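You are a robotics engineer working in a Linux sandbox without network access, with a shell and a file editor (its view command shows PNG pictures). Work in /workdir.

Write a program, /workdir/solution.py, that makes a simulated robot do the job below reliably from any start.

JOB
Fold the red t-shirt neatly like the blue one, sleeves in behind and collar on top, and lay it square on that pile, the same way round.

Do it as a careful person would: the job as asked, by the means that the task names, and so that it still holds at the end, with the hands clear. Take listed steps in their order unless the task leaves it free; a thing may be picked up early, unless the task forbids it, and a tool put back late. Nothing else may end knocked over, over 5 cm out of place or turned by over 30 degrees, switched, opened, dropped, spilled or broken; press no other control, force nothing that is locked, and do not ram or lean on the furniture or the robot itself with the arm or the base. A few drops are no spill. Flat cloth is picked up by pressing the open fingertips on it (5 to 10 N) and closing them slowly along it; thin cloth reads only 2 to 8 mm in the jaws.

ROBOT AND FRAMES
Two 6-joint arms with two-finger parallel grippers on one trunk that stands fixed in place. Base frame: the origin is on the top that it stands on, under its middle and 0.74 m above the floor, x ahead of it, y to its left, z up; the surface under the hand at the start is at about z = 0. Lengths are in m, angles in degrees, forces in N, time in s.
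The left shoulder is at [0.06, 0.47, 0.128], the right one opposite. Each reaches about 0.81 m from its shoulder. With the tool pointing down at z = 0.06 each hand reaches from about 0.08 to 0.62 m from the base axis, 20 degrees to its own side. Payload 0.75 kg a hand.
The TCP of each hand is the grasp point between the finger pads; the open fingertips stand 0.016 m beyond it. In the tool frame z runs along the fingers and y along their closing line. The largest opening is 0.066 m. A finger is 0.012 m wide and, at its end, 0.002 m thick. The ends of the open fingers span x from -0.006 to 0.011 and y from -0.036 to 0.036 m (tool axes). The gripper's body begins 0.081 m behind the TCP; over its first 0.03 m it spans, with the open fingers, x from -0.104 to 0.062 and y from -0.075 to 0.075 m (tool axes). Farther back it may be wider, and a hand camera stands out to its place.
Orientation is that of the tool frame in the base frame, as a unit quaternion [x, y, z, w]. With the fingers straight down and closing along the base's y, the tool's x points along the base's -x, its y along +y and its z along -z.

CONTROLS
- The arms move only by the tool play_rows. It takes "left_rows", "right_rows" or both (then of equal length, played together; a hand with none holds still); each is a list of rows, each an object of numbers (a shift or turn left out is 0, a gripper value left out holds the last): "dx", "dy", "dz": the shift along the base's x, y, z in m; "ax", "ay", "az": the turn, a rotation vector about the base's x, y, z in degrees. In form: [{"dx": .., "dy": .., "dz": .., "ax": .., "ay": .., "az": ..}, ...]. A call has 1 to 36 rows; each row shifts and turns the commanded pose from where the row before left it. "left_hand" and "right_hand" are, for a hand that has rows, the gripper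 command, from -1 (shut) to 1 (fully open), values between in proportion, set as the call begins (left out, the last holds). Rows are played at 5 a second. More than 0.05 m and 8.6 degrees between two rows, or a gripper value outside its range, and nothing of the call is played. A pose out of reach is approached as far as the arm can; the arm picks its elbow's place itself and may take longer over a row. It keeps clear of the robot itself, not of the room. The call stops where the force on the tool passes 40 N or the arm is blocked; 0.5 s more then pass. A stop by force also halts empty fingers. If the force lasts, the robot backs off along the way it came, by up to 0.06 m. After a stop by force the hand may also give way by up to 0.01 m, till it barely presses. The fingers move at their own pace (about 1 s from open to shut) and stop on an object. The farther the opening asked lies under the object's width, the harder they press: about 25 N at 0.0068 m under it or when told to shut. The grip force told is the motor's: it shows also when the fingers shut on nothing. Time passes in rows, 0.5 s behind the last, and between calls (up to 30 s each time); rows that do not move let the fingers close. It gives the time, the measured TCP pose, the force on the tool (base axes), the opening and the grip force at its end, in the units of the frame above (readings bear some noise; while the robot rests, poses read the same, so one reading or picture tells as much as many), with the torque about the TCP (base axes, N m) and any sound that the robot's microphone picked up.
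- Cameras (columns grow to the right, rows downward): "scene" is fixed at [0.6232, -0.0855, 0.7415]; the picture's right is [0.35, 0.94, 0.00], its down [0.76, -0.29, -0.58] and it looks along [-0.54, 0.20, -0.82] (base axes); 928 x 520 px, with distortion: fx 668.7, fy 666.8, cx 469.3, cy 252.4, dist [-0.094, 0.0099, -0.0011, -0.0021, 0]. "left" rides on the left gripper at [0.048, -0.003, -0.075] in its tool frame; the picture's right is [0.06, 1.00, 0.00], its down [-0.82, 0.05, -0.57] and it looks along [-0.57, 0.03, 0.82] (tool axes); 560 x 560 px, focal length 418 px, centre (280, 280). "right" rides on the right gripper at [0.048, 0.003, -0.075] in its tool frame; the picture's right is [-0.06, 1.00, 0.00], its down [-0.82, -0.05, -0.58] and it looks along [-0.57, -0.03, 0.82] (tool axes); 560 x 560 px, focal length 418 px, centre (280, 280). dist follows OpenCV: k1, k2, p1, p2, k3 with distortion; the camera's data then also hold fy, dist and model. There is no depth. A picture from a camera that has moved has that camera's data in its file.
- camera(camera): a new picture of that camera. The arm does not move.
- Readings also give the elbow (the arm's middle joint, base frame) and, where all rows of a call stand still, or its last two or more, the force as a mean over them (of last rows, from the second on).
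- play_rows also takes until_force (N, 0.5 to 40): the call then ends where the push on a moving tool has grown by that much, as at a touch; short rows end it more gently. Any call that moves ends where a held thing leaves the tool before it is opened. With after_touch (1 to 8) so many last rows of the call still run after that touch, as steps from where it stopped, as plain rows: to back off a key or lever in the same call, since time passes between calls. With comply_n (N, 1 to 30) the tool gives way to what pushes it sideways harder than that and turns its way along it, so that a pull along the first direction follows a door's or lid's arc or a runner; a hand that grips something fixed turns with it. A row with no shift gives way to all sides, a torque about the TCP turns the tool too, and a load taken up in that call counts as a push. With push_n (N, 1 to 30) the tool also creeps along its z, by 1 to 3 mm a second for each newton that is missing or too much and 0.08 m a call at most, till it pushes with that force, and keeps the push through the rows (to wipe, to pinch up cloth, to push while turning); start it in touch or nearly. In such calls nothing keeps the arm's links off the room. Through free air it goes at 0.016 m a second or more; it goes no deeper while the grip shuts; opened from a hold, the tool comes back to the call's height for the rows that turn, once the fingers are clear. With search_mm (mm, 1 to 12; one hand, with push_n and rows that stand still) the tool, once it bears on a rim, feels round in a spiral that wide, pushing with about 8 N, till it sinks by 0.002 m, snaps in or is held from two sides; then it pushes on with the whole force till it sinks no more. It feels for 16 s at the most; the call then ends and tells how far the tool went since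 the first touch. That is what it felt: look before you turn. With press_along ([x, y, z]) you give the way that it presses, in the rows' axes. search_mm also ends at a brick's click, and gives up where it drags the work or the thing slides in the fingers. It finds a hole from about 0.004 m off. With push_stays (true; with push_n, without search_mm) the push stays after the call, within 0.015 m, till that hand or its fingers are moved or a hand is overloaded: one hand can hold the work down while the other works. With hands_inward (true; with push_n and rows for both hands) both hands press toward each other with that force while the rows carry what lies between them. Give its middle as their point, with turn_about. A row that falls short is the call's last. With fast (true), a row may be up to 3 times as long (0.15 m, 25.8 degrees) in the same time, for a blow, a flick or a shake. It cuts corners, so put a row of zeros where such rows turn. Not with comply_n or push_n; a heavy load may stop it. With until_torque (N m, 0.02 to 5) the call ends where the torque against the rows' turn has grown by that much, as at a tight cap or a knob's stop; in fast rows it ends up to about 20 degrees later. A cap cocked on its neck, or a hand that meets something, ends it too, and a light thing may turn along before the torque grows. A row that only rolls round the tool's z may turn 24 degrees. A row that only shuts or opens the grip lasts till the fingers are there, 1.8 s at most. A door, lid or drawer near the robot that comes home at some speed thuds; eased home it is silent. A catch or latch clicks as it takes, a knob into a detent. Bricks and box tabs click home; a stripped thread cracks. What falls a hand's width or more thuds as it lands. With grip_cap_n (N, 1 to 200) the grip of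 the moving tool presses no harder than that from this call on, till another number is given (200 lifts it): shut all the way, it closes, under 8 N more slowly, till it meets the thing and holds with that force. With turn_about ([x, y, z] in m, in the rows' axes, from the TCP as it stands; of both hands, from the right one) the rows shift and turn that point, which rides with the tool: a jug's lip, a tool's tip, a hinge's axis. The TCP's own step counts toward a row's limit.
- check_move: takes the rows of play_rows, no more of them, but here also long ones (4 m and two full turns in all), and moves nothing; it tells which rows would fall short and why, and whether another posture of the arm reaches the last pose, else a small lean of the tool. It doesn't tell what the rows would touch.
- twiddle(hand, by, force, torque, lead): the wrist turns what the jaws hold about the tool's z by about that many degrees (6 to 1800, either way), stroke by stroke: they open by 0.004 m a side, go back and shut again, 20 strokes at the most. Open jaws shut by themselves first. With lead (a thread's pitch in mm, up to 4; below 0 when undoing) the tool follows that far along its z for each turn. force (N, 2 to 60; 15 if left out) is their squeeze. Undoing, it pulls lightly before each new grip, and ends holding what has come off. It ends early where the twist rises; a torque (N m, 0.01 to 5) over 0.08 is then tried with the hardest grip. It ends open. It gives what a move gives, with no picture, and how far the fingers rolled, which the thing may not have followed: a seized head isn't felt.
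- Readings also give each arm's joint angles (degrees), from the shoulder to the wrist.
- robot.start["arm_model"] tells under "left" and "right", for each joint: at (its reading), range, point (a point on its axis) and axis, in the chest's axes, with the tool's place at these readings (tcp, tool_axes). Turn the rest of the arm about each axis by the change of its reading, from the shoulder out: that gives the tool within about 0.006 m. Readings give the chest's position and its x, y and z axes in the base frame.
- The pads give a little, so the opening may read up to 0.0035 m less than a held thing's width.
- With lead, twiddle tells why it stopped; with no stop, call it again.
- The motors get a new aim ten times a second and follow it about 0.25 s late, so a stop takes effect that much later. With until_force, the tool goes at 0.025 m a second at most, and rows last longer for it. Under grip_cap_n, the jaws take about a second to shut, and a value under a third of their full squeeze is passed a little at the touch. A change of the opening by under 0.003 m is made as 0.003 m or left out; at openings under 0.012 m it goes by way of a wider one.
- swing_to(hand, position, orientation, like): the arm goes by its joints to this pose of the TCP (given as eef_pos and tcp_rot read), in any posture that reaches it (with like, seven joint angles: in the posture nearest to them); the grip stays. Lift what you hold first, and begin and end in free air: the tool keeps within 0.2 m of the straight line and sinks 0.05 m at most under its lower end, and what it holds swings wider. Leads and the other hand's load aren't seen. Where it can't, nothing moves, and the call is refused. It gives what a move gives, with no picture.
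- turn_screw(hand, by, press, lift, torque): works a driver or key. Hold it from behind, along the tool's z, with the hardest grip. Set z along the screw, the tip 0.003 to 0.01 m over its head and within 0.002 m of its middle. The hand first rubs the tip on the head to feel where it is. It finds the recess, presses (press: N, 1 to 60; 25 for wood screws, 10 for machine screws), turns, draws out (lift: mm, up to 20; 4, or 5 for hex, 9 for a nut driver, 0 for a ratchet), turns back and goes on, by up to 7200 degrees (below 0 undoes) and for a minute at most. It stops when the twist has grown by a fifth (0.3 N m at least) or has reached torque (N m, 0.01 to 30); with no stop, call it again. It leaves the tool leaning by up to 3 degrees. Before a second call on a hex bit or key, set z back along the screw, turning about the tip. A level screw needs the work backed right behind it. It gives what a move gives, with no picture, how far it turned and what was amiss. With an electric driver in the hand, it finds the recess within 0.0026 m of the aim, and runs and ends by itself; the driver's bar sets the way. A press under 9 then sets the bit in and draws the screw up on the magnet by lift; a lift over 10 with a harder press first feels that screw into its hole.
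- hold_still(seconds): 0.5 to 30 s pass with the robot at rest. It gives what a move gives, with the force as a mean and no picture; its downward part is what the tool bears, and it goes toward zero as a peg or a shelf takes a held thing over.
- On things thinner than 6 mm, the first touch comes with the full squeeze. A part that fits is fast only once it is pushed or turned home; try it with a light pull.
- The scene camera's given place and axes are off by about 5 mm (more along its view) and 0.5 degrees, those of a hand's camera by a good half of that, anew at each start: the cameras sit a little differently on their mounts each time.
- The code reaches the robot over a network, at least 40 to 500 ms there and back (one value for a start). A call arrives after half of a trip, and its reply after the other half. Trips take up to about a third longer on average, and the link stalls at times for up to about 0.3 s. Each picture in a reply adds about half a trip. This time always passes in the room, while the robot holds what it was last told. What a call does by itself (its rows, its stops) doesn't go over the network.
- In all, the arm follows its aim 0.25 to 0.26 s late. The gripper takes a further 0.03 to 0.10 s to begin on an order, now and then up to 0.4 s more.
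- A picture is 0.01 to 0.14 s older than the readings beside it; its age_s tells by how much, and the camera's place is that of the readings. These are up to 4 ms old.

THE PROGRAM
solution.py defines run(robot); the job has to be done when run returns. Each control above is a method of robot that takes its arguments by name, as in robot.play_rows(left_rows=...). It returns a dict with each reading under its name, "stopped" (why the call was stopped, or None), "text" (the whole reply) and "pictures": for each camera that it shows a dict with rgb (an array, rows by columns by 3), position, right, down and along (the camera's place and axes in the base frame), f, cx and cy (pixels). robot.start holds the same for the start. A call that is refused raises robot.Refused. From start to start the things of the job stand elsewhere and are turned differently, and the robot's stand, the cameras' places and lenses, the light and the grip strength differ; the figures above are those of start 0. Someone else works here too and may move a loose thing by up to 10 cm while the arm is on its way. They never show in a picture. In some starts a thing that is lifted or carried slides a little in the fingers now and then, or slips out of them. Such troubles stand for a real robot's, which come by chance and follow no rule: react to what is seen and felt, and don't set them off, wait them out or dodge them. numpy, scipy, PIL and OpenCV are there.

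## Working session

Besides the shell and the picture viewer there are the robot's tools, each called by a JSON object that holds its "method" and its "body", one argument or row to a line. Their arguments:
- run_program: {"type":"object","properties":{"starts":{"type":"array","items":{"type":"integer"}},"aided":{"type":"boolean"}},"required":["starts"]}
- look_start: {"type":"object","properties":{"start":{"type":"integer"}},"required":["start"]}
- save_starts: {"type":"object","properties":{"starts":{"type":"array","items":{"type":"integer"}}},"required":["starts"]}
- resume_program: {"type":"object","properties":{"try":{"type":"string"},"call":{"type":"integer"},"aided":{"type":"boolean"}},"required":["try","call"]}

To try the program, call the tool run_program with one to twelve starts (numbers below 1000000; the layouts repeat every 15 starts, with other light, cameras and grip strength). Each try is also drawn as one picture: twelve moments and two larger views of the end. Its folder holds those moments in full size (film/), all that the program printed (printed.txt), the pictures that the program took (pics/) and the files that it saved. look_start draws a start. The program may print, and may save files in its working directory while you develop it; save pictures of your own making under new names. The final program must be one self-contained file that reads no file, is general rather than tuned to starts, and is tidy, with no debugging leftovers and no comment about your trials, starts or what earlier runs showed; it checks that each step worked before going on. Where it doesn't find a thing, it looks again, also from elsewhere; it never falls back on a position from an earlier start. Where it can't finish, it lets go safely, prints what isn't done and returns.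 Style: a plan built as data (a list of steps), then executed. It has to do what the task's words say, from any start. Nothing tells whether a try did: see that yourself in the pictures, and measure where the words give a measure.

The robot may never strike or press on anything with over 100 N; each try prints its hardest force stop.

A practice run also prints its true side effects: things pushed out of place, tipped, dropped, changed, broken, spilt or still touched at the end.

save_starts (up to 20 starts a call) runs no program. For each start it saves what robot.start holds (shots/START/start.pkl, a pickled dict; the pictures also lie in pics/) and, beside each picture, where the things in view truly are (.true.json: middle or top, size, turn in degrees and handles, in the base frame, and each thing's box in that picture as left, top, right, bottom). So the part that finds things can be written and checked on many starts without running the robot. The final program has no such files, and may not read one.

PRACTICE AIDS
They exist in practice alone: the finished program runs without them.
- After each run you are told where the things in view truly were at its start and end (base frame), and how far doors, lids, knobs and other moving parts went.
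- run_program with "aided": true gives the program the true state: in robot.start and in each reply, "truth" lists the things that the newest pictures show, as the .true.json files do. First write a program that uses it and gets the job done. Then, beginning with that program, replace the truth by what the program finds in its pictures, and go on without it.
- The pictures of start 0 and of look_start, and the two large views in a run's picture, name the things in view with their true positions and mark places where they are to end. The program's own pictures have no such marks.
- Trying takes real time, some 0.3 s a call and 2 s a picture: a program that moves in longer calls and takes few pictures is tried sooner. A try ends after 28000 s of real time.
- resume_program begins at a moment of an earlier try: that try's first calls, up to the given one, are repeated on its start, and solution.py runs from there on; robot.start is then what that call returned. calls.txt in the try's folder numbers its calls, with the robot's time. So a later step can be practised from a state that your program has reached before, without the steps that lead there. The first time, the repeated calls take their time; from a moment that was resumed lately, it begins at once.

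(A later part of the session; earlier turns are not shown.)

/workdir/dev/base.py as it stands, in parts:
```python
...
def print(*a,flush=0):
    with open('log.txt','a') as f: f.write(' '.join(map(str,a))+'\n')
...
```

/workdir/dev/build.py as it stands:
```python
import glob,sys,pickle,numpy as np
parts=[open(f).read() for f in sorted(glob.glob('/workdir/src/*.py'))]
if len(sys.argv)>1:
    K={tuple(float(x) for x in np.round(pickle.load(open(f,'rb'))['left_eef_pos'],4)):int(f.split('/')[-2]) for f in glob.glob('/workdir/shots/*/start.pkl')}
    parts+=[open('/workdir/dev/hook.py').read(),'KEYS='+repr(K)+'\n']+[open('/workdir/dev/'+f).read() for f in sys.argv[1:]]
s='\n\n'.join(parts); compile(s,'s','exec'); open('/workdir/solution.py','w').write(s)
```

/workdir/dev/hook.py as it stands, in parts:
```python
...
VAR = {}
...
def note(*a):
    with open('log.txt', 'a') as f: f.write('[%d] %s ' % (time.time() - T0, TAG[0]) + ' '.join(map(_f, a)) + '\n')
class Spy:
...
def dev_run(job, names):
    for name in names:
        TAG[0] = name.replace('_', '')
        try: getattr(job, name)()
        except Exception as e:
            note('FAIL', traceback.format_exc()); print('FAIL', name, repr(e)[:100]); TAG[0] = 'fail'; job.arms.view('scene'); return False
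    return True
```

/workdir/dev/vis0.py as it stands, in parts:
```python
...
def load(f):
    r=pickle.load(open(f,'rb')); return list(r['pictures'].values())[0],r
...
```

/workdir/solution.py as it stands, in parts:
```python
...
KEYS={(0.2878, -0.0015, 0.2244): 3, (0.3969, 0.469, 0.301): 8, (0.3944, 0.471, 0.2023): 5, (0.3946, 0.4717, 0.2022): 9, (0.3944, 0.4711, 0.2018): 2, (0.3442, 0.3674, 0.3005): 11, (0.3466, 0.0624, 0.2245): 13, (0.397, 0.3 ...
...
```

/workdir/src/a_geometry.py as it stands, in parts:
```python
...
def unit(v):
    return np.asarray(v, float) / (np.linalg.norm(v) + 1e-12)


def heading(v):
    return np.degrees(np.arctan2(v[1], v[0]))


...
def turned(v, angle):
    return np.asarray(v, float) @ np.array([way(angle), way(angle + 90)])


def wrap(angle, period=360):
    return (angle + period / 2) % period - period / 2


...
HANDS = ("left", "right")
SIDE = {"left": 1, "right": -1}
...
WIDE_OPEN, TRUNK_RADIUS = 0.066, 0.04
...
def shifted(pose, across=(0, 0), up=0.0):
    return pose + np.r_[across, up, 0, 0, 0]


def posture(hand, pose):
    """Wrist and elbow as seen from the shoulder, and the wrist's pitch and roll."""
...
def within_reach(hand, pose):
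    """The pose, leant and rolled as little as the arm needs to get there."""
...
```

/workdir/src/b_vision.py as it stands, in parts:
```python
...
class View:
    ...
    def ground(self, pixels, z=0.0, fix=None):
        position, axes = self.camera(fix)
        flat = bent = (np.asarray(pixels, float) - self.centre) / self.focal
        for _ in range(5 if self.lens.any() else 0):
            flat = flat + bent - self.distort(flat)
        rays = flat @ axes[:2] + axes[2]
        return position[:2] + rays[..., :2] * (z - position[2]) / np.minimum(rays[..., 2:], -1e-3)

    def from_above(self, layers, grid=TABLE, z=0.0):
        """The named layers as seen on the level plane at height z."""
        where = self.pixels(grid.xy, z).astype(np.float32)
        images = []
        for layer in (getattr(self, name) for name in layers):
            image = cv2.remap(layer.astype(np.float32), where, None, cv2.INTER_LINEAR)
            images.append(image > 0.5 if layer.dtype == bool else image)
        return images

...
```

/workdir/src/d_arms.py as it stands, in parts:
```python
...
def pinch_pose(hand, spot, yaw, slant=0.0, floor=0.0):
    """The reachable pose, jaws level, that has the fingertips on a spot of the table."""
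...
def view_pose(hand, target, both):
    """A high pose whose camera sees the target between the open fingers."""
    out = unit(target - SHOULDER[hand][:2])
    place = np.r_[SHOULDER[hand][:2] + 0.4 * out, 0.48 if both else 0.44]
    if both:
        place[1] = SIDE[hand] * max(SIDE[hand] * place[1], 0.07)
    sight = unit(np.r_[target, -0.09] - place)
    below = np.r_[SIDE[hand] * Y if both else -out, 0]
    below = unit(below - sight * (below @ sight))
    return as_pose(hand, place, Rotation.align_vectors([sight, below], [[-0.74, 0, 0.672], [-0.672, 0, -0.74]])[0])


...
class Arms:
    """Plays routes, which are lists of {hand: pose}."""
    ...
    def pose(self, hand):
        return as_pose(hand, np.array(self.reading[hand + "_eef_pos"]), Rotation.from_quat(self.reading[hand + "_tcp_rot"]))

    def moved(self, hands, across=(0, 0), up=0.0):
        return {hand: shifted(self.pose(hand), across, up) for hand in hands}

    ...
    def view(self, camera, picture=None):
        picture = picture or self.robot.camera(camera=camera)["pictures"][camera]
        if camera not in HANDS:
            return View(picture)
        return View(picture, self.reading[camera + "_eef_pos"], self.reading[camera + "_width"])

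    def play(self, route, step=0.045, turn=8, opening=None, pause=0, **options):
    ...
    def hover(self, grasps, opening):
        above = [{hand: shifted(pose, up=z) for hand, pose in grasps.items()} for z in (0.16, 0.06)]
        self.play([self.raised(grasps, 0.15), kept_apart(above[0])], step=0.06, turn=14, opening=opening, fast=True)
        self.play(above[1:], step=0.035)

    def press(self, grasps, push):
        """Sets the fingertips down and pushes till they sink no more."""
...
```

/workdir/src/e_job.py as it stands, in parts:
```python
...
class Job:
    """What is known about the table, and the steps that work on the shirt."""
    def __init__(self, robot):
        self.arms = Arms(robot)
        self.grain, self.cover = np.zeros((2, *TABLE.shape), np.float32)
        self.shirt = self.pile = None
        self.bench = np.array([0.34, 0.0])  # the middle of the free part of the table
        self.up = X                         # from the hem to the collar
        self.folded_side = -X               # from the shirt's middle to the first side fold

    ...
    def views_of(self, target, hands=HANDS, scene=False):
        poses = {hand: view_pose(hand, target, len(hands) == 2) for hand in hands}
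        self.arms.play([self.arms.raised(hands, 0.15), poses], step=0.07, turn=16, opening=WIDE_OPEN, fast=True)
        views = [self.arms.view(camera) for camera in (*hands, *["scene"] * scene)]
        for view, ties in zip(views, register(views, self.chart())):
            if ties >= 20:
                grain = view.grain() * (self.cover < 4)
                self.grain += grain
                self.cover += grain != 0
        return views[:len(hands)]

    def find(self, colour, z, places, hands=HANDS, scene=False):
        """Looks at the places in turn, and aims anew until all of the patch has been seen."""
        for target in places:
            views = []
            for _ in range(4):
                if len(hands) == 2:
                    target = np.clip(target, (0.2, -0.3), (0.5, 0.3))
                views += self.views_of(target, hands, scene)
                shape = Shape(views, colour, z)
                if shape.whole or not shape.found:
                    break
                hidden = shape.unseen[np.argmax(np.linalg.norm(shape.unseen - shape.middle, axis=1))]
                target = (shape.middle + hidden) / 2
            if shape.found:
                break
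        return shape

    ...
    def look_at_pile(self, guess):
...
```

```bash
cd /workdir/dev; python3 top.py 5 320 0.18 7:0,12,4,6,9:crosshang 7:0,12,4,6,9:end 7:4,9:slide 7:3,14,10:foldsecondside; cd ..; for s in 0 12 4 6 9 10 3 14; do echo $s $(grep -hE " (side1|strip|packet|end) [\[(]" runs/007_start$s/log.txt | cut -d' ' -f3-); done
```

```text
0 side1 [0.196 0.009] [-1. -0.017] 0.016 0.097 0.757 strip [0.286 0.008] [-0.043 0.999] 0.392 0.173 collar off -0.031 0.705 packet [ 0.377 -0.009] [0.998 0.061] 0.208 0.248 end [-0.019 0.035] 30.500 0.200 0.254 0.774
12 side1 [0.209 0.004] [-0.999 -0.033] 0.009 0.081 0.735 strip [0.302 0.002] [-0.059 0.998] 0.387 0.173 collar off -0.018 0.754 packet [0.373 0.021] [0.999 0.052] 0.201 0.208 end [-0.013 0.07 ] 3.000 0.202 0.293 0.699
4 side1 [0.201 0.014] [-1. 0.017] 0.003 0.084 0.807 strip [0.3 0.015] [0.017 1. ] 0.394 0.167 collar off -0.024 0.734 packet [ 0.384 -0.183] [ 0.997 -0.078] 0.206 0.178 end [-0.029 0.074] 15.000 0.191 0.302 0.672
6 side1 [0.2 0.038] [-0.999 0.033] 0.004 0.085 0.751 strip [0.296 0.035] [ 0.019 -1. ] 0.390 0.179 collar off 0.005 0.684 packet [0.379 0.031] [ 0.993 -0.122] 0.216 0.234 end [ 0.045 -0.015] 23.000 0.228 0.177 0.731
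9 side1 [ 0.203 -0.037] [-0.999 -0.033] 0.003 0.084 0.789 strip [ 0.297 -0.041] [-0.033 0.999] 0.392 0.169 collar off -0.019 0.709 packet [ 0.533 -0.336] [1. 0.] 0.212 0.178 end [-0.009 0.033] 23.000 0.203 0.199 0.755
10 side1 [0.198 0.014] [-0.999 0.05 ] 0.011 0.084 0.684 strip [0.289 0.02 ] [0.05 0.999] 0.380 0.161 collar off -0.018 0.665 #79 t159 l [0.292 0.042 0.033] [103 20 -24] e [ 4 7 -4] F [ 1 -5 0] w25.3 r [ 0.291 -0.043 0.034] [-82 21 23] e [-1 -1 0] F [ 0 3 -1] w25.6 left hand out of reach, approached as far as the arm can: row 2 (row 2: joint 6 at its end (1 is at the shoulder); short by 0.002 m and 4.0 degrees) #80 t160 l [0.291 0.043 0.033] [ 99 21 -24] e [ 50 1 -80] F [ 3 -4 0] w25.3 r [ 0.29 -0.043 0.034] [-81 20 23] e [ 49 -1 -80] F [2 3 0] w25.6 left hand out of reach, approached as far as the arm can: row 1 (row 1: joint 6 at its end (1 is at the shoulder); short by 0.002 m and 4.0 degrees)
3 side1 [ 0.476 -0.099] [1. 0.017] 0.010 0.085 0.820 strip [ 0.386 -0.096] [ 0.043 -0.999] 0.389 0.172 collar off -0.022 0.720
14 side1 [ 0.474 -0.04 ] [ 1. -0.017] 0.008 0.085 0.806 strip [ 0.38 -0.036] [ 0.018 -1. ] 0.388 0.165 collar off -0.018 0.724
```

View /workdir/pics/m.png

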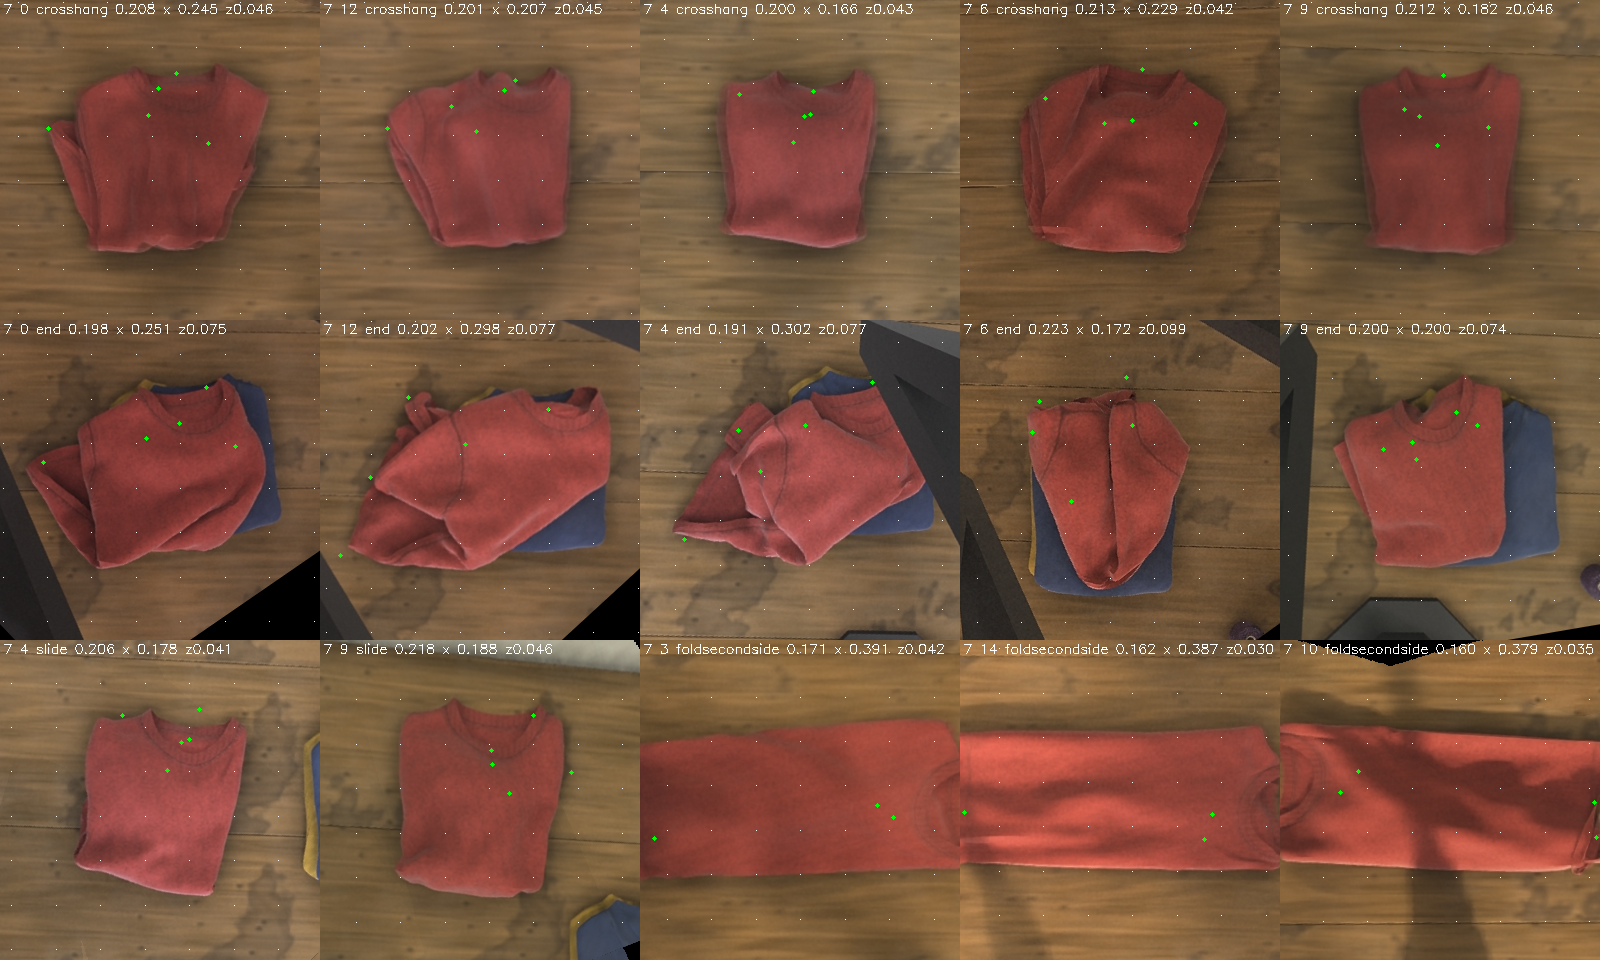

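```bash
cd /workdir/dev; python3 top.py 4 400 0.18 "7:0,4,9:~scene_transfer,~scene_end"
```

```text
(no output)
```

View /workdir/pics/m.png

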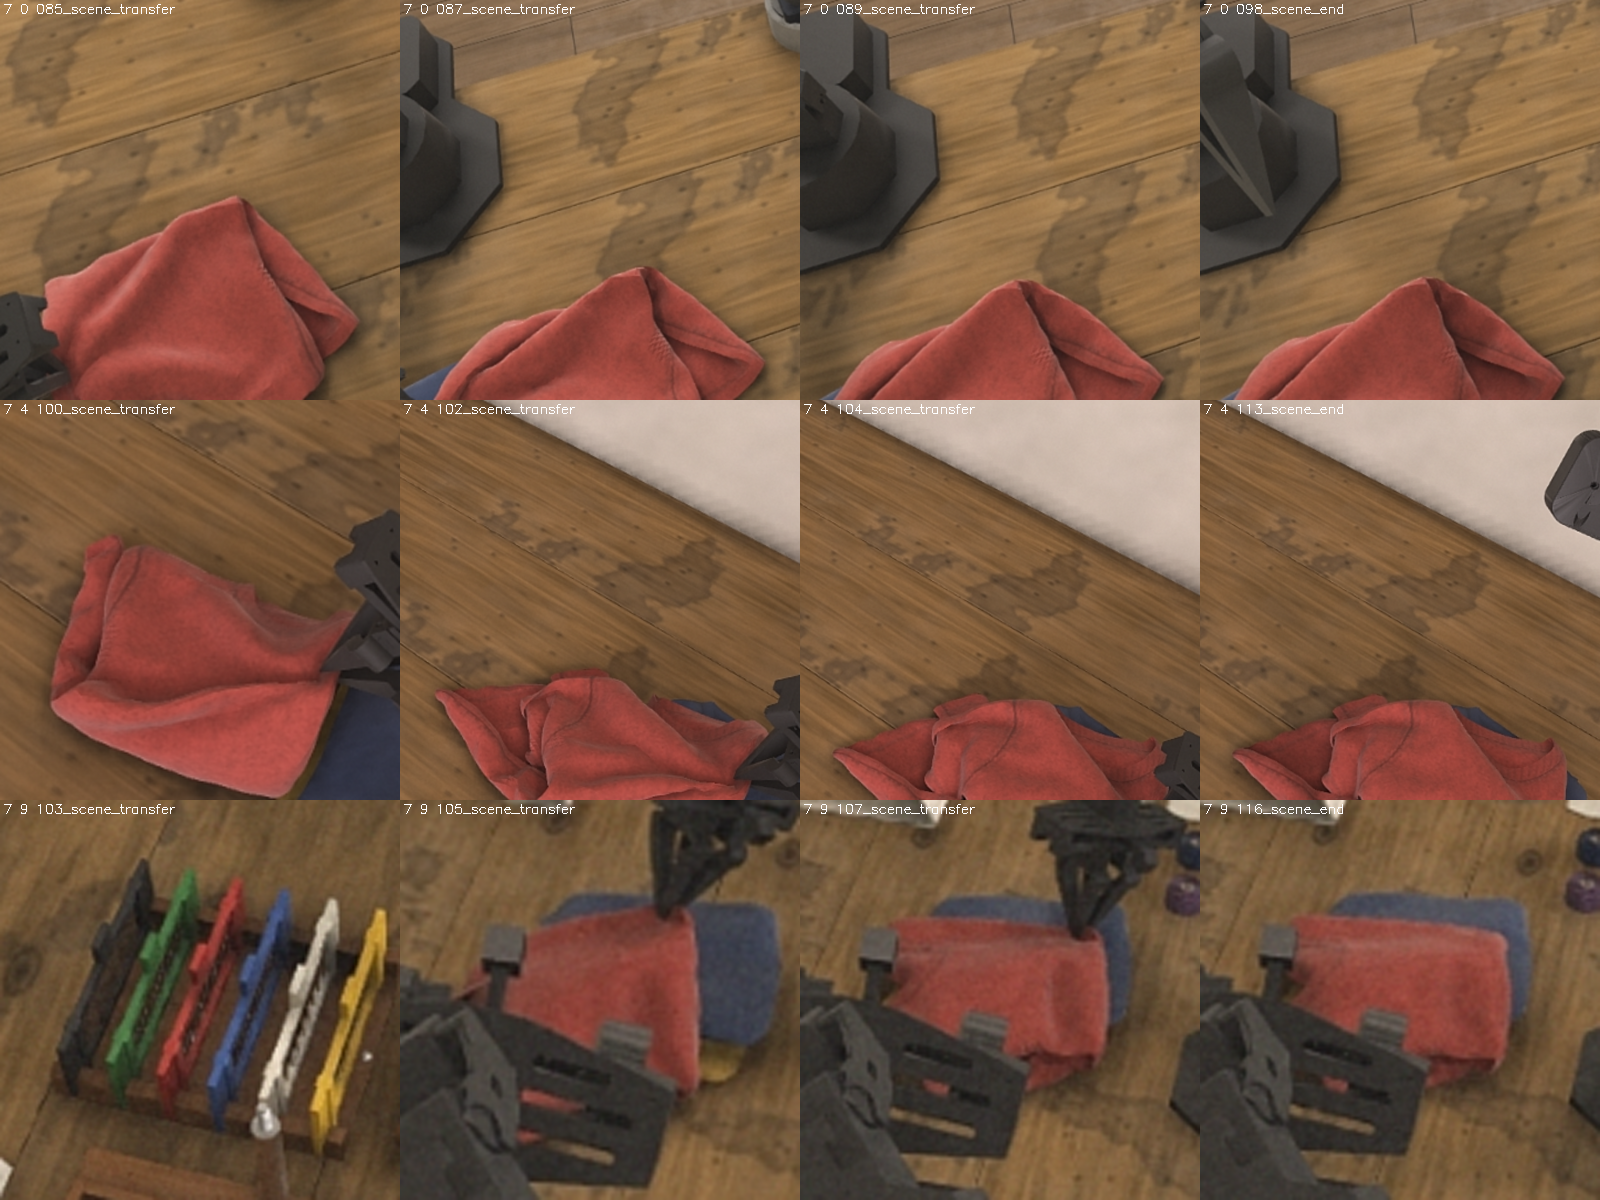

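```bash
cd /workdir
grep -v truth runs/007_start13/log.txt | grep '#' | cut -c1-200 | tail -5; grep -v truth runs/007_start11/log.txt | grep '#' | cut -c1-200;  grep -v truth runs/007_start10/log.txt | grep '#' | cut -c1-170 | tail -7; for s in 4 9; do grep -v truth runs/007_start$s/log.txt | grep 'crosshang #' | cut -c1-170 | tail -6|head -3; done; python3 -c "
import pickle;S=pickle.load(open('shots/0/start.pkl','rb'));m=S['arm_model']['left'];print([j['range'] for j in m['joints']] if 'joints' in m else m)"; cd dev; python3 top.py 4 400 0.18 "7:11:=0[01][68]_right_survey" "7:13:=nearspread"
```

```text
[27] spread #10 t20 l [ 0.367 -0.047  0.08 ] [-85   3 -24] e [ 1 -1  4] F [ 0 -1  2] w44.9 r [ 0.383 -0.254  0.077] [96 -3 24] e [-3  5  1] F [1 2 2] w44.9 
[37] spread #13 t22 l [ 0.366 -0.046  0.025] [-85   2 -24] e [ 0 -1  1] F [ 1 -1  2] w44.9 r [ 0.385 -0.26   0.024] [95 -2 24] e [-1 -1  0] F [0 1 1] w44.9 
[48] spread #14 t23 l [ 0.365 -0.046  0.018] [-85   2 -24] e [ 0  0 -6] F [0 2 6] w44.9 r [ 0.385 -0.26   0.021] [95 -2 25] e [ 0  0 -3] F [-2 -2 12] w45.5 
[58] spread #15 t24 l [ 0.365 -0.046  0.018] [-85   2 -24] e [0 0 0] F [-3  4  8] w44.7 r [ 0.385 -0.26   0.021] [95 -2 25] e [0 0 0] F [-1  0  6] w45.2 
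[88] spread #16 t26 l [ 0.365 -0.048  0.018] [-85   2 -25] e [ 0 -2  0] F [1 0 7] w3.5 r [ 0.381 -0.261  0.021] [95 -3 24] e [-5 -1  0] F [-6 -3  7] w0.0 
[2] survey #1 t3 l [0.37  0.215 0.476] [ 92   0 -46] e [ 5  4 -4] F [-4  2 -6] w66.1 r [ 0.21  -0.096  0.482] [-80   5  75] e [1 2 2] F [2 3 4] w66.1 
[12] survey #5 t7 r [ 0.354 -0.205  0.44 ] [-123   39   35] e [-3 -3  0] F [-2 -3 -4] w66.1 
[15] survey #7 t9 r [ 0.346 -0.19   0.439] [-121   34   33] e [ 3 -3 -1] F [-3 -3 -5] w66.1 
[18] survey #9 t10 r [ 0.337 -0.181  0.441] [-119   33   34] e [0 0 1] F [-2 -2 -6] w66.1 
[21] survey #11 t12 r [ 0.336 -0.173  0.44 ] [-118   33   36] e [4 3 0] F [4 4 5] w66.1 
[858] crosshang #74 t141 l [0.241 0.014 0.027] [-183   30   -2] e [1 2 3] F [-1 -1  4] w65.9 r [0.329 0.008 0.023] [ -3 -12   1] e [-1  0 -1] F [ 0 -1  2] w65.6 
[873] crosshang #75 t143 l [0.242 0.013 0.024] [-183   30   -2] e [ 1 -1 -3] F [-2  0  8] w65.9 r [0.329 0.009 0.018] [ -3 -12   1] e [ 0  1 -5] F [ 2  1 10] w65.6 
[936] crosshang #76 t148 l [0.243 0.013 0.024] [-183   31   -2] e [ 2  0 -1] F [ 0 -1  8] w5.1 r [0.328 0.01  0.018] [ -2 -12   1] e [-1  1  0] F [ 2  3 10] w6.4 
[1007] crosshang #77 t154 l [0.495 0.035 0.214] [-204    9  -31] e [ -5  -2 -16] F [-9  5 -4] w4.5 r [ 0.494 -0.033  0.218] [-89  10  31] e [ -6   5 -12] F [-7 -4 -3] w5.
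[1044] crosshang #78 t157 l [0.288 0.035 0.037] [112  20 -25] e [-2 -2  7] F [ 2 -9 -1] w4.2 r [ 0.291 -0.042  0.035] [-82  21  23] e [ 2 -4  5] F [ 4 10 -2] w5.4 
[1070] crosshang #79 t159 l [0.292 0.042 0.033] [103  20 -24] e [ 4  7 -4] F [ 1 -5  0] w25.3 r [ 0.291 -0.043  0.034] [-82  21  23] e [-1 -1  0] F [ 0  3 -1] w25.6  left
[1124] crosshang #80 t160 l [0.291 0.043 0.033] [ 99  21 -24] e [ 50   1 -80] F [ 3 -4  0] w25.3 r [ 0.29  -0.043  0.034] [-81  20  23] e [ 49  -1 -80] F [2 3 0] w25.6  l
[858] crosshang #75 t142 l [0.248 0.01  0.028] [-1 37 -2] e [3 0 0] F [-1 -1  9] w6.7 r [0.353 0.014 0.021] [-1 -2  1] e [0 1 0] F [-2 -3  6] w6.7 
[947] crosshang #76 t149 l [0.498 0.052 0.213] [-89  10 -28] e [ -2   2 -17] F [-3  2 -1] w5.5 r [ 0.498 -0.048  0.22 ] [-90  10  28] e [ -2   1 -10] F [-8 -5 -4] w6.3 
[984] crosshang #77 t152 l [0.292 0.051 0.035] [-90  21 -28] e [2 2 6] F [ 3 -4  0] w5.3 r [ 0.293 -0.055  0.033] [-83  20  27] e [ 3 -6  3] F [ 2  4 -1] w6.3 
[975] crosshang #76 t149 l [ 0.232 -0.048  0.023] [ 2 18  0] e [0 0 0] F [-1  4  7] w6.4 r [ 0.362 -0.041  0.02 ] [  2 -18   0] e [-3  1 -1] F [-2 -2  7] w6.0 
[1031] crosshang #77 t155 l [0.5   0.018 0.215] [-89   6 -39] e [  0   0 -15] F [-7  6 -4] w5.2 r [ 0.502 -0.101  0.21 ] [-90  -2  31] e [  2   4 -20] F [8 6 3] w5.1 
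[1057] crosshang #78 t158 l [0.29  0.021 0.034] [-91  20 -33] e [0 3 4] F [ 1 -2 -2] w5.1 r [ 0.29  -0.11   0.045] [-90  21  33] e [ 0 -6 15] F [ 2  3 -1] w5.1 
{'at': [51.18, 12.67, 0.0, 73.99, 0.03, 94.65, 50.84], 'range': [[-175.0, 175.0], [-104.0, 70.0], [0.0, 0.0], [2.0, 178.0], [-175.0, 175.0], [-105.0, 126.0], [-175.0, 175.0]], 'point': [[0.06, 0.47, -0.048], [0.06, 0.47, 0.0], [0.06, 0.47, 0.0], [0.1377, 0.3735, 0.2797], [0.2628, 0.2179, 0.2913], [0.3254, 0.1402, 0.2972], [0.3239, 0.142, 0.1925]], 'axis': [[0.0, 0.0, -1.0], [0.7791, 0.6269, 0.0], [0.0, 0.0, 0.0], [0.7791, 0.6269, 0.0], [-0.6259, 0.7777, -0.0583], [0.7791, 0.6269, -0.0005], [0.0147, -0.0174, 0.9997]], 'slides': [False, False, False, False, False, False, False], 'tcp': [0.3226, 0.1436, 0.0975], 'tool_axes': [[-0.9999, 0.0051, 0.014], [0.0053, 0.9998, 0.0174], [-0.0139, 0.0174, -0.9998]]}
```

View /workdir/pics/m.png

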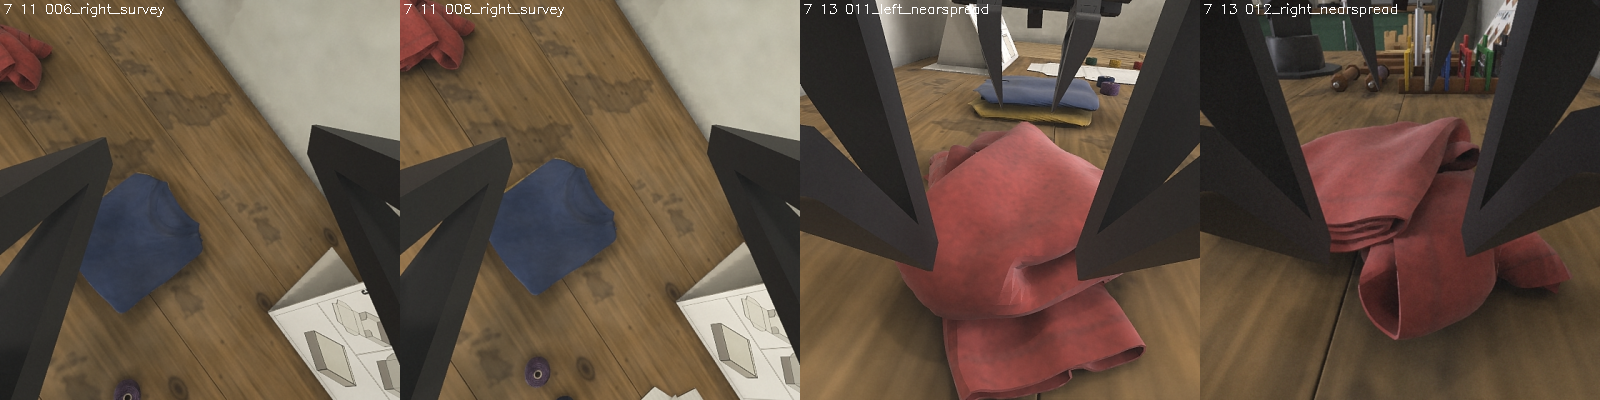

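```bash
cd /workdir; python3 - <<'E'
def sub(f,a,b):
    s=open(f).read(); assert a in s,(f,a); open(f,'w').write(s.replace(a,b,1))
sub('src/e_job.py','''        poses = {hand: view_pose(hand, target, len(hands) == 2) for hand in hands}
''','''        poses = {hand: view_pose(hand, target - self.squint[hand, len(hands)], len(hands) == 2) for hand in hands}
''')
sub('src/e_job.py','''        return views[:len(hands)]
''','''        for hand, view in zip(hands, views):
            self.squint[hand, len(hands)] = np.clip(self.squint[hand, len(hands)] + view.aim() - target, -0.08, 0.08)
        return views[:len(hands)]
''')
sub('src/e_job.py','''        self.shirt = self.pile = None
''','''        self.squint = collections.defaultdict(lambda: np.zeros(2))  # how far a camera looks beside its aim
        self.shirt = self.pile = None
''')
sub('src/e_job.py','target = (shape.middle + hidden) / 2','target = shape.middle + 0.4 * (hidden - shape.middle)')
sub('src/b_vision.py','''    def from_above(''','''    def aim(self):
        """The place on the table that shows where there is the most room between the fingers."""
        row = int(0.66 * len(self.clear))
        return self.ground((np.flatnonzero(self.clear[row]).mean(), row))

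    def from_above(''')
sub('src/d_arms.py','''    sight = unit(np.r_[target, -0.09] - place)''','''    sight = unit(np.r_[target, -0.09] - place)''')
s=open('src/e_job.py').read()
s+='''
    def push_pile(self, goal, up):
        """Slides the pile by its lowest shirt, with open fingers that run along the table."""
        pile, gap = self.pile, goal - self.pile.middle
        quarter = round(heading(turned(gap, -heading(pile.up))) / 90)
        ahead, behind = turned(pile.up, 90 * quarter), (pile.length, pile.width)[quarter % 2] / 2 + 0.01
        travel, aside = turned(gap, -heading(ahead))
        gap = turned((travel, np.clip(aside, -travel / 4, travel / 4)), heading(ahead))
        spin = np.clip(wrap(heading(up) - heading(pile.up)), -100 * travel, 100 * travel)
        hand = "right"
        yaw = heading(ahead)
        first, *route = (pinch_pose(hand, pile.middle + gap * part - turned(ahead, spin * max(part, 0)) * behind, yaw + spin * max(part, 0), VAR.get("lean", 24))
                         for part in (-0.025 / travel, 0, 0.25, 0.5, 0.75, 1))
        self.arms.hover({hand: first}, WIDE_OPEN)
        self.arms.press({hand: first}, 2)
        self.arms.view(hand)
        height = self.arms.pose(hand)[2] - first[2]
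        self.arms.play([{hand: shifted(pose, up=height)} for pose in route], step=0.02, push_n=2, press_along=[0, 0, -1])
        self.arms.view(hand)
        self.arms.play([self.arms.moved([hand], -ahead * 0.025, 0.01), self.arms.moved([hand], -ahead * 0.04, 0.1)])
'''
open('src/e_job.py','w').write(s)
E
cat > dev/exp2.py <<'E'
def trip(self):
    home = self.pile; note('home', home)
    for goal in (np.array(VAR['to']), home.middle):
        self.push_pile(goal, home.up); self.look_at_pile(goal); T = self.arms.robot.truth
        print('goal', goal, 'seen', self.pile.middle, round(heading(self.pile.up)), *[(T[n]['centre'][:2], T[n].get('turn')) if 'centre' in T[n] else T[n] for n in ('folded blue t-shirt', 'folded yellow t-shirt')])
def probe(self):
    R = 'right'; p0 = np.array([.4, -.2, .1, 90, 20, 35.]); self.arms.play([{R: shifted(p0, up=.1)}], fast=True, step=.07, turn=14)
    for y in (-.15, -.2, -.25):
        for x in (.2, .24, .28):
            r = self.arms.robot.r.check_move(right_rows=[Arms.row(self.arms.pose(R), np.r_[x, y, .07, p0[3:]])]); note('probe', x, y, posture(R, np.r_[x, y, .07, p0[3:]])[0], r['text'][:200].replace('\n', ' '))
Job.trip = trip; Job.probe = probe
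def run(robot):
    spy = Spy(robot); job = Job(spy)
    key = tuple(np.round(robot.start['left_eef_pos'], 4)); s = KEYS.get(key)
    VAR.update(TABLE_OF_VARS.get(s, {})); note('start', s, VAR)
    dev_run(job, ['survey', 'trip'] + ['probe'] * (s == 0))
TABLE_OF_VARS = {0: dict(to=(.33, -.22)), 6: dict(to=(.36, -.12), lean=15), 11: dict(to=(.33, -.42)), 12: dict(to=(.385, -.2), lean=33)}
E
python3 dev/build.py exp2.py; cd dev; python3 - <<'E'
from lib import *
for yc in (-.05,-.1,-.14,-.18):
  for xc in (.31,.35,.385):
    o=[]
    for dx,z,t in ((.11,.265,0),(.09,.235,0),(-.095,.07,20)):
      for h in HANDS:
        p=within_reach(h,np.r_[xc+dx,yc+SIDE[h]*.055,z,-90*SIDE[h],t,-35*SIDE[h]]); o.append(p[4:].round().astype(int))
    print(yc,xc,*o)
E
```

```text
-0.05 0.31 [  0 -35] [ 0 35] [  0 -35] [ 0 35] [ 20 -35] [20 35]
-0.05 0.35 [  5 -41] [ 0 35] [  0 -35] [ 0 35] [ 20 -35] [20 35]
-0.05 0.385 [ 10 -46] [ 0 35] [  5 -40] [ 0 35] [ 20 -35] [20 35]
-0.1 0.31 [  6 -43] [ 0 35] [  1 -37] [ 0 35] [ 20 -35] [19 32]
-0.1 0.35 [ 10 -48] [ 0 35] [  5 -42] [ 0 35] [ 20 -35] [20 35]
-0.1 0.385 [ 15 -53] [ 0 35] [ 10 -47] [ 0 35] [ 20 -35] [20 35]
-0.14 0.31 [ 10 -50] [ 0 35] [  5 -44] [ 0 35] [ 20 -35] [13 22]
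-0.14 0.35 [ 15 -55] [ 0 35] [ 10 -49] [ 0 35] [ 20 -35] [15 28]
-0.14 0.385 [ 20 -61] [ 0 35] [ 14 -54] [ 0 35] [ 20 -35] [20 35]
-0.18 0.31 [ 14 -58] [ 0 35] [  9 -51] [ 0 35] [ 20 -35] [ 6 13]
-0.18 0.35 [ 20 -64] [ 0 35] [ 15 -58] [ 0 35] [ 20 -35] [ 9 21]
-0.18 0.385 [ 26 -71] [ 0 35] [ 19 -63] [ 0 35] [ 20 -35] [14 29]
```

```bash
cd /workdir; sed -i 's/^TABLE_OF_VARS.*/TABLE_OF_VARS = {0: dict(to=(.32, -.11)), 3: dict(to=(.32, -.11), lean=15), 11: dict(to=(.33, -.40)), 9: dict(to=(.31, -.11), lean=33)}/' dev/exp2.py; python3 dev/build.py exp2.py
```

```text
(no output)
```

{"method": "run_program", "body": {
  "starts": [0,3,9,11],
  "aided": true
}}

```text
start 0: the program ran to its end; ended at 22 s after 13 calls; force stops 1, the hardest at 40 N; side effects: knit pile was pushed out of place; picture: runs/008_start0/film.png
truly, at the start (base frame, m): red merino t-shirt middle [0.375, 0.013, 0.023], its own corners (two of the hem, then the upper outer ends) [[0.284, 0.019, 0.002], [0.335, -0.057, 0.015], [0.403, -0.087, 0.011], [0.37, 0.12, 0.001]], the middle of its top edge [0.468, -0.05, 0.015], 24% lying open; folded blue t-shirt middle [0.385, -0.384, 0.03], turned -89.0 degrees; yellow heddle shaft middle [0.352, 0.408, 0.047], turned -90.0 degrees; folded yellow t-shirt middle [0.391, -0.378, 0.01], turned -91.0 degrees; white raddle middle [0.387, 0.408, 0.047], turned -90.0 degrees; purple warp beam middle [0.289, 0.408, 0.016], turned -90.0 degrees; blue heddle shaft middle [0.422, 0.408, 0.047], turned -90.0 degrees; bare cloth beam middle [0.225, 0.408, 0.016], turned -90.0 degrees; red heddle shaft middle [0.457, 0.408, 0.047], turned -90.0 degrees; green heddle shaft middle [0.492, 0.408, 0.047], turned -90.0 degrees; black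 reed middle [0.527, 0.408, 0.047], turned -90.0 degrees
truly, at the end (base frame, m): red merino t-shirt middle [0.375, 0.013, 0.023], its own corners (two of the hem, then the upper outer ends) [[0.284, 0.019, 0.002], [0.335, -0.057, 0.015], [0.398, -0.073, 0.013], [0.37, 0.12, 0.001]], the middle of its top edge [0.468, -0.05, 0.015], 23% lying open; folded blue t-shirt middle [0.355, -0.17, 0.03], turned -83.0 degrees; folded yellow t-shirt middle [0.363, -0.166, 0.01], turned -83.0 degrees; purple spool middle [0.24, -0.565, 0.011], turned -90.0 degrees; blue spool middle [0.24, -0.64, 0.011], turned -90.0 degrees
truly, parts that move: mailer left lid wing turns from 90 (shut) to 0 (open) degrees: 0 at the start, 0 to 0 on the way, 0 at the end; mailer left back ear turns from 90 (shut) to 0 (open) degrees: 0 at the start, 0 to 0 on the way, 0 at the end; mailer lid flap turns from 90 (shut) to 0 (open) degrees: 0 at the start, 0 to 0 on the way, 0 at the end; mailer lid turns from 90 (shut) to 0 (open) degrees: -0 at the start, -0 to -0 on the way, -0 at the end; mailer back wall turns from 90 (shut) to 0 (open) degrees: -0 at the start, -0 to -0 on the way, -0 at the end
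FAIL trip Trouble('stopped in row 17 (right hand): the force on the tool passed its limit at 40 N (the reading

start 3: the program ran to its end; ended at 58 s after 28 calls; force stops 0; side effects: none; picture: runs/008_start3/film.png
truly, at the start (base frame, m): red merino t-shirt middle [0.357, -0.228, 0.023], its own corners (two of the hem, then the upper outer ends) [[0.269, -0.251, 0.002], [0.341, -0.307, 0.015], [0.415, -0.315, 0.011], [0.319, -0.128, 0.001]], the middle of its top edge [0.465, -0.259, 0.015], 24% lying open; yellow heddle shaft middle [0.352, 0.208, 0.047], turned -90.0 degrees; purple warp beam middle [0.289, 0.208, 0.016], turned -90.0 degrees; white raddle middle [0.387, 0.208, 0.047], turned -90.0 degrees; bare cloth beam middle [0.225, 0.208, 0.016], turned -90.0 degrees; blue heddle shaft middle [0.422, 0.208, 0.047], turned -90.0 degrees; folded blue t-shirt middle [0.385, -0.584, 0.03], turned -89.0 degrees; red heddle shaft middle [0.457, 0.208, 0.047], turned -90.0 degrees; folded yellow t-shirt middle [0.391, -0.578, 0.01], turned -91.0 degrees; green heddle shaft middle [0.492, 0.208, 0.047], turned -90.0 degrees; black reed middle [0.527, 0.208, 0.047], turned -90.0 degrees
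truly, at the end (base frame, m): red merino t-shirt middle [0.389, -0.445, 0.018], its own corners (two of the hem, then the upper outer ends) [[0.305, -0.451, 0.002], [0.363, -0.505, 0.022], [0.432, -0.517, 0.013], [0.362, -0.348, 0.001]], the middle of its top edge [0.499, -0.491, 0.024], 21% lying open; folded blue t-shirt middle [0.354, -0.595, 0.03], turned -104.0 degrees
truly, parts that move: mailer left lid wing turns from 90 (shut) to 0 (open) degrees: 0 at the start, 0 to 0 on the way, 0 at the end; mailer left back ear turns from 90 (shut) to 0 (open) degrees: 0 at the start, 0 to 0 on the way, 0 at the end; mailer left side turns from 90 (shut) to 0 (open) degrees: 0 at the start, 0 to 0 on the way, 0 at the end; mailer lid flap turns from 90 (shut) to 0 (open) degrees: 0 at the start, 0 to 0 on the way, 0 at the end; mailer lid turns from 90 (shut) to 0 (open) degrees: -0 at the start, -0 to -0 on the way, -0 at the end; mailer back wall turns from 90 (shut) to 0 (open) degrees: -0 at the start, -0 to -0 on the way, -0 at the end; mailer left front ear turns from 90 (shut) to 0 (open) degrees: -0 at the start, -0 to -0 on the way, -0 at the end; mailer right lid wing turns from 90 (shut) to 0 (open) degrees: 0 at the start, 0 to 0 on the way, 0 at the end
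goal [ 0.32 -0.11] seen [ 0.323 -0.115] 4 ([0.322, -0.117], None) ([0.328, -0.116], None)
goal [ 0.385 -0.584] seen [ 0.354 -0.594] -16 ([0.354, -0.595], None) ([0.358, -0.592], None)

start 9: the program ran to its end; ended at 57 s after 31 calls; force stops 0; side effects: none; picture: runs/008_start9/film.png
truly, at the start (base frame, m): red merino t-shirt middle [0.337, -0.166, 0.023], its own corners (two of the hem, then the upper outer ends) [[0.26, -0.213, 0.002], [0.345, -0.246, 0.015], [0.418, -0.232, 0.011], [0.272, -0.081, 0.001]], the middle of its top edge [0.45, -0.163, 0.015], 24% lying open; red heddle shaft middle [0.407, 0.258, 0.047], turned -90.0 degrees; blue heddle shaft middle [0.372, 0.258, 0.047], turned -90.0 degrees; green heddle shaft middle [0.442, 0.258, 0.047], turned -90.0 degrees; white raddle middle [0.337, 0.258, 0.047], turned -90.0 degrees; black reed middle [0.477, 0.258, 0.047], turned -90.0 degrees; yellow heddle shaft middle [0.302, 0.258, 0.047], turned -90.0 degrees; folded blue t-shirt middle [0.335, -0.534, 0.03], turned -89.0 degrees; folded yellow t-shirt middle [0.341, -0.528, 0.01], turned -91.0 degrees; purple warp beam middle [0.239, 0.258, 0.016], turned -90.0 degrees; bare cloth beam middle [0.175, 0.258, 0.016], turned -90.0 degrees; purple spool middle [0.19, -0.715, 0.011], turned -90.0 degrees
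truly, at the end (base frame, m): red merino t-shirt middle [0.369, -0.318, 0.018], its own corners (two of the hem, then the upper outer ends) [[0.31, -0.403, 0.002], [0.386, -0.44, 0.016], [0.465, -0.231, 0.001], [0.252, -0.274, 0.001]], the middle of its top edge [0.422, -0.185, 0.022], 29% lying open; folded blue t-shirt middle [0.34, -0.535, 0.03], turned -91.0 degrees
truly, parts that move: mailer left lid wing turns from 90 (shut) to 0 (open) degrees: 0 at the start, 0 to 0 on the way, 0 at the end; mailer left back ear turns from 90 (shut) to 0 (open) degrees: 0 at the start, 0 to 0 on the way, 0 at the end; mailer left side turns from 90 (shut) to 0 (open) degrees: 0 at the start, 0 to 0 on the way, 0 at the end; mailer lid flap turns from 90 (shut) to 0 (open) degrees: 0 at the start, 0 to 0 on the way, 0 at the end; mailer lid turns from 90 (shut) to 0 (open) degrees: -0 at the start, -0 to -0 on the way, -0 at the end; mailer back wall turns from 90 (shut) to 0 (open) degrees: -0 at the start, -0 to -0 on the way, -0 at the end; mailer left front ear turns from 90 (shut) to 0 (open) degrees: -0 at the start, -0 to -0 on the way, -0 at the end; mailer right lid wing turns from 90 (shut) to 0 (open) degrees: 0 at the start, 0 to 0 on the way, 0 at the end
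goal [ 0.31 -0.11] seen [ 0.282 -0.13 ] 12 ([0.285, -0.129], None) ([0.29, -0.121], None)
goal [ 0.333 -0.534] seen [ 0.338 -0.533] -1 ([0.34, -0.535], None) ([0.35, -0.533], None)

start 11: the program ran to its end; ended at 57 s after 33 calls; force stops 0; side effects: none; picture: runs/008_start11/film.png
truly, at the start (base frame, m): red merino t-shirt middle [0.356, 0.22, 0.023], its own corners (two of the hem, then the upper outer ends) [[0.265, 0.213, 0.002], [0.326, 0.145, 0.015], [0.398, 0.125, 0.011], [0.336, 0.325, 0.001]], the middle of its top edge [0.457, 0.171, 0.015], 24% lying open; folded blue t-shirt middle [0.385, -0.184, 0.03], turned -89.0 degrees; folded yellow t-shirt middle [0.391, -0.178, 0.01], turned -91.0 degrees; yellow heddle shaft middle [0.352, 0.608, 0.047], turned -90.0 degrees; white raddle middle [0.387, 0.608, 0.047], turned -90.0 degrees; blue heddle shaft middle [0.422, 0.608, 0.047], turned -90.0 degrees; red heddle shaft middle [0.457, 0.608, 0.047], turned -90.0 degrees; purple warp beam middle [0.289, 0.608, 0.016], turned -90.0 degrees; black reed middle [0.527, 0.608, 0.047], turned -90.0 degrees; purple spool middle [0.24, -0.365, 0.011], turned -90.0 degrees
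truly, at the end (base frame, m): red merino t-shirt middle [0.356, 0.22, 0.023], its own corners (two of the hem, then the upper outer ends) [[0.265, 0.213, 0.002], [0.326, 0.145, 0.015], [0.398, 0.125, 0.011], [0.336, 0.325, 0.001]], the middle of its top edge [0.457, 0.171, 0.015], 24% lying open; folded blue t-shirt middle [0.361, -0.202, 0.03], turned -76.0 degrees; folded yellow t-shirt middle [0.364, -0.199, 0.01], turned -77.0 degrees
truly, parts that move: mailer left lid wing turns from 90 (shut) to 0 (open) degrees: 0 at the start, 0 to 0.1 on the way, 0.1 at the end; mailer left back ear turns from 90 (shut) to 0 (open) degrees: 0 at the start, 0 to 0.1 on the way, 0.1 at the end; mailer left side turns from 90 (shut) to 0 (open) degrees: 0 at the start, 0 to 0.1 on the way, 0.1 at the end; mailer lid turns from 90 (shut) to 0 (open) degrees: -0 at the start, -0.1 to -0 on the way, -0.1 at the end; mailer lid flap turns from 90 (shut) to 0 (open) degrees: 0 at the start, 0 to 0.1 on the way, 0.1 at the end; mailer back wall turns from 90 (shut) to 0 (open) degrees: -0 at the start, -0 to -0 on the way, 0 at the end; mailer right lid wing turns from 90 (shut) to 0 (open) degrees: 0 at the start, 0 to 0 on the way, 0 at the end
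goal [ 0.33 -0.4 ] seen [ 0.39  -0.395] 16 ([0.387, -0.391], None) ([0.391, -0.385], None)
goal [ 0.387 -0.186] seen [ 0.364 -0.204] 14 ([0.361, -0.202], None) ([0.364, -0.199], None)
```

```bash
cd /workdir; for s in 0 11 3; do grep -v truth runs/008_start$s/log.txt | grep 'trip #' | cut -c1-250 | sed 's/.*trip //' | grep -E " 0\.0[0-3][0-9 ]*\] "; echo; done; cd dev; python3 top.py 4 400 0.18 "8:11,3:=neartrip"
```

```text
#9 t16 r [ 0.394 -0.511  0.023] [92 -1 24] e [ 0  2 -1] F [-1  0  1] w66.1 
#10 t17 r [ 0.395 -0.511  0.021] [93 -1 24] e [ 1  0 -2] F [-1  0  4] w65.8 
#12 t22 r [ 0.34  -0.272  0.022] [91  0 24] e [ 16 -61   1] F [1 1 0] w66.1 stopped in row 17 (right hand): the force on the tool passed its limit at 40 N (the readings are from after the stop); the commanded pose is now the measured one

#11 t22 r [ 0.388 -0.062  0.029] [-88   1 -15] e [ 0 -1  5] F [1 2 2] w66.1 
#12 t23 r [ 0.388 -0.063  0.024] [-88   1 -15] e [ 0 -1 -5] F [0 0 2] w66.1 
#13 t24 r [ 0.388 -0.063  0.02 ] [-88   1 -15] e [ 0  0 -4] F [2 2 2] w66.1 
#15 t28 r [ 0.34  -0.295  0.016] [-87   1 -24] e [ 1  3 -4] F [3 3 2] w66.1 
#24 t42 r [ 0.418 -0.519  0.023] [106  -7  23] e [-1  0 -1] F [1 0 2] w66.1 
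#25 t43 r [ 0.418 -0.519  0.023] [106  -6  23] e [ 0  0 -1] F [ 1 -1  5] w66.1 
#27 t46 r [ 0.388 -0.296  0.022] [92 -1 23] e [ 1 -6  0] F [3 0 2] w66.1 

#9 t18 r [ 0.386 -0.706  0.024] [91  0 15] e [-4  1  0] F [1 0 2] w66.0 
#10 t20 r [ 0.385 -0.706  0.02 ] [91  0 15] e [-1  0 -4] F [0 0 2] w66.0 
#12 t26 r [ 0.322 -0.214  0.018] [91 -1 14] e [ 0 -6 -2] F [-3 -4  2] w66.0 
#21 t45 r [0.317 0.008 0.031] [-86   1  -8] e [3 3 7] F [1 4 8] w65.8 
#22 t46 r [0.316 0.008 0.031] [-86   1  -8] e [-1 -1  0] F [-3 -4  5] w66.0 
#24 t52 r [ 0.384 -0.479  0.032] [-89   0 -14] e [1 7 1] F [3 3 4] w66.0 
```

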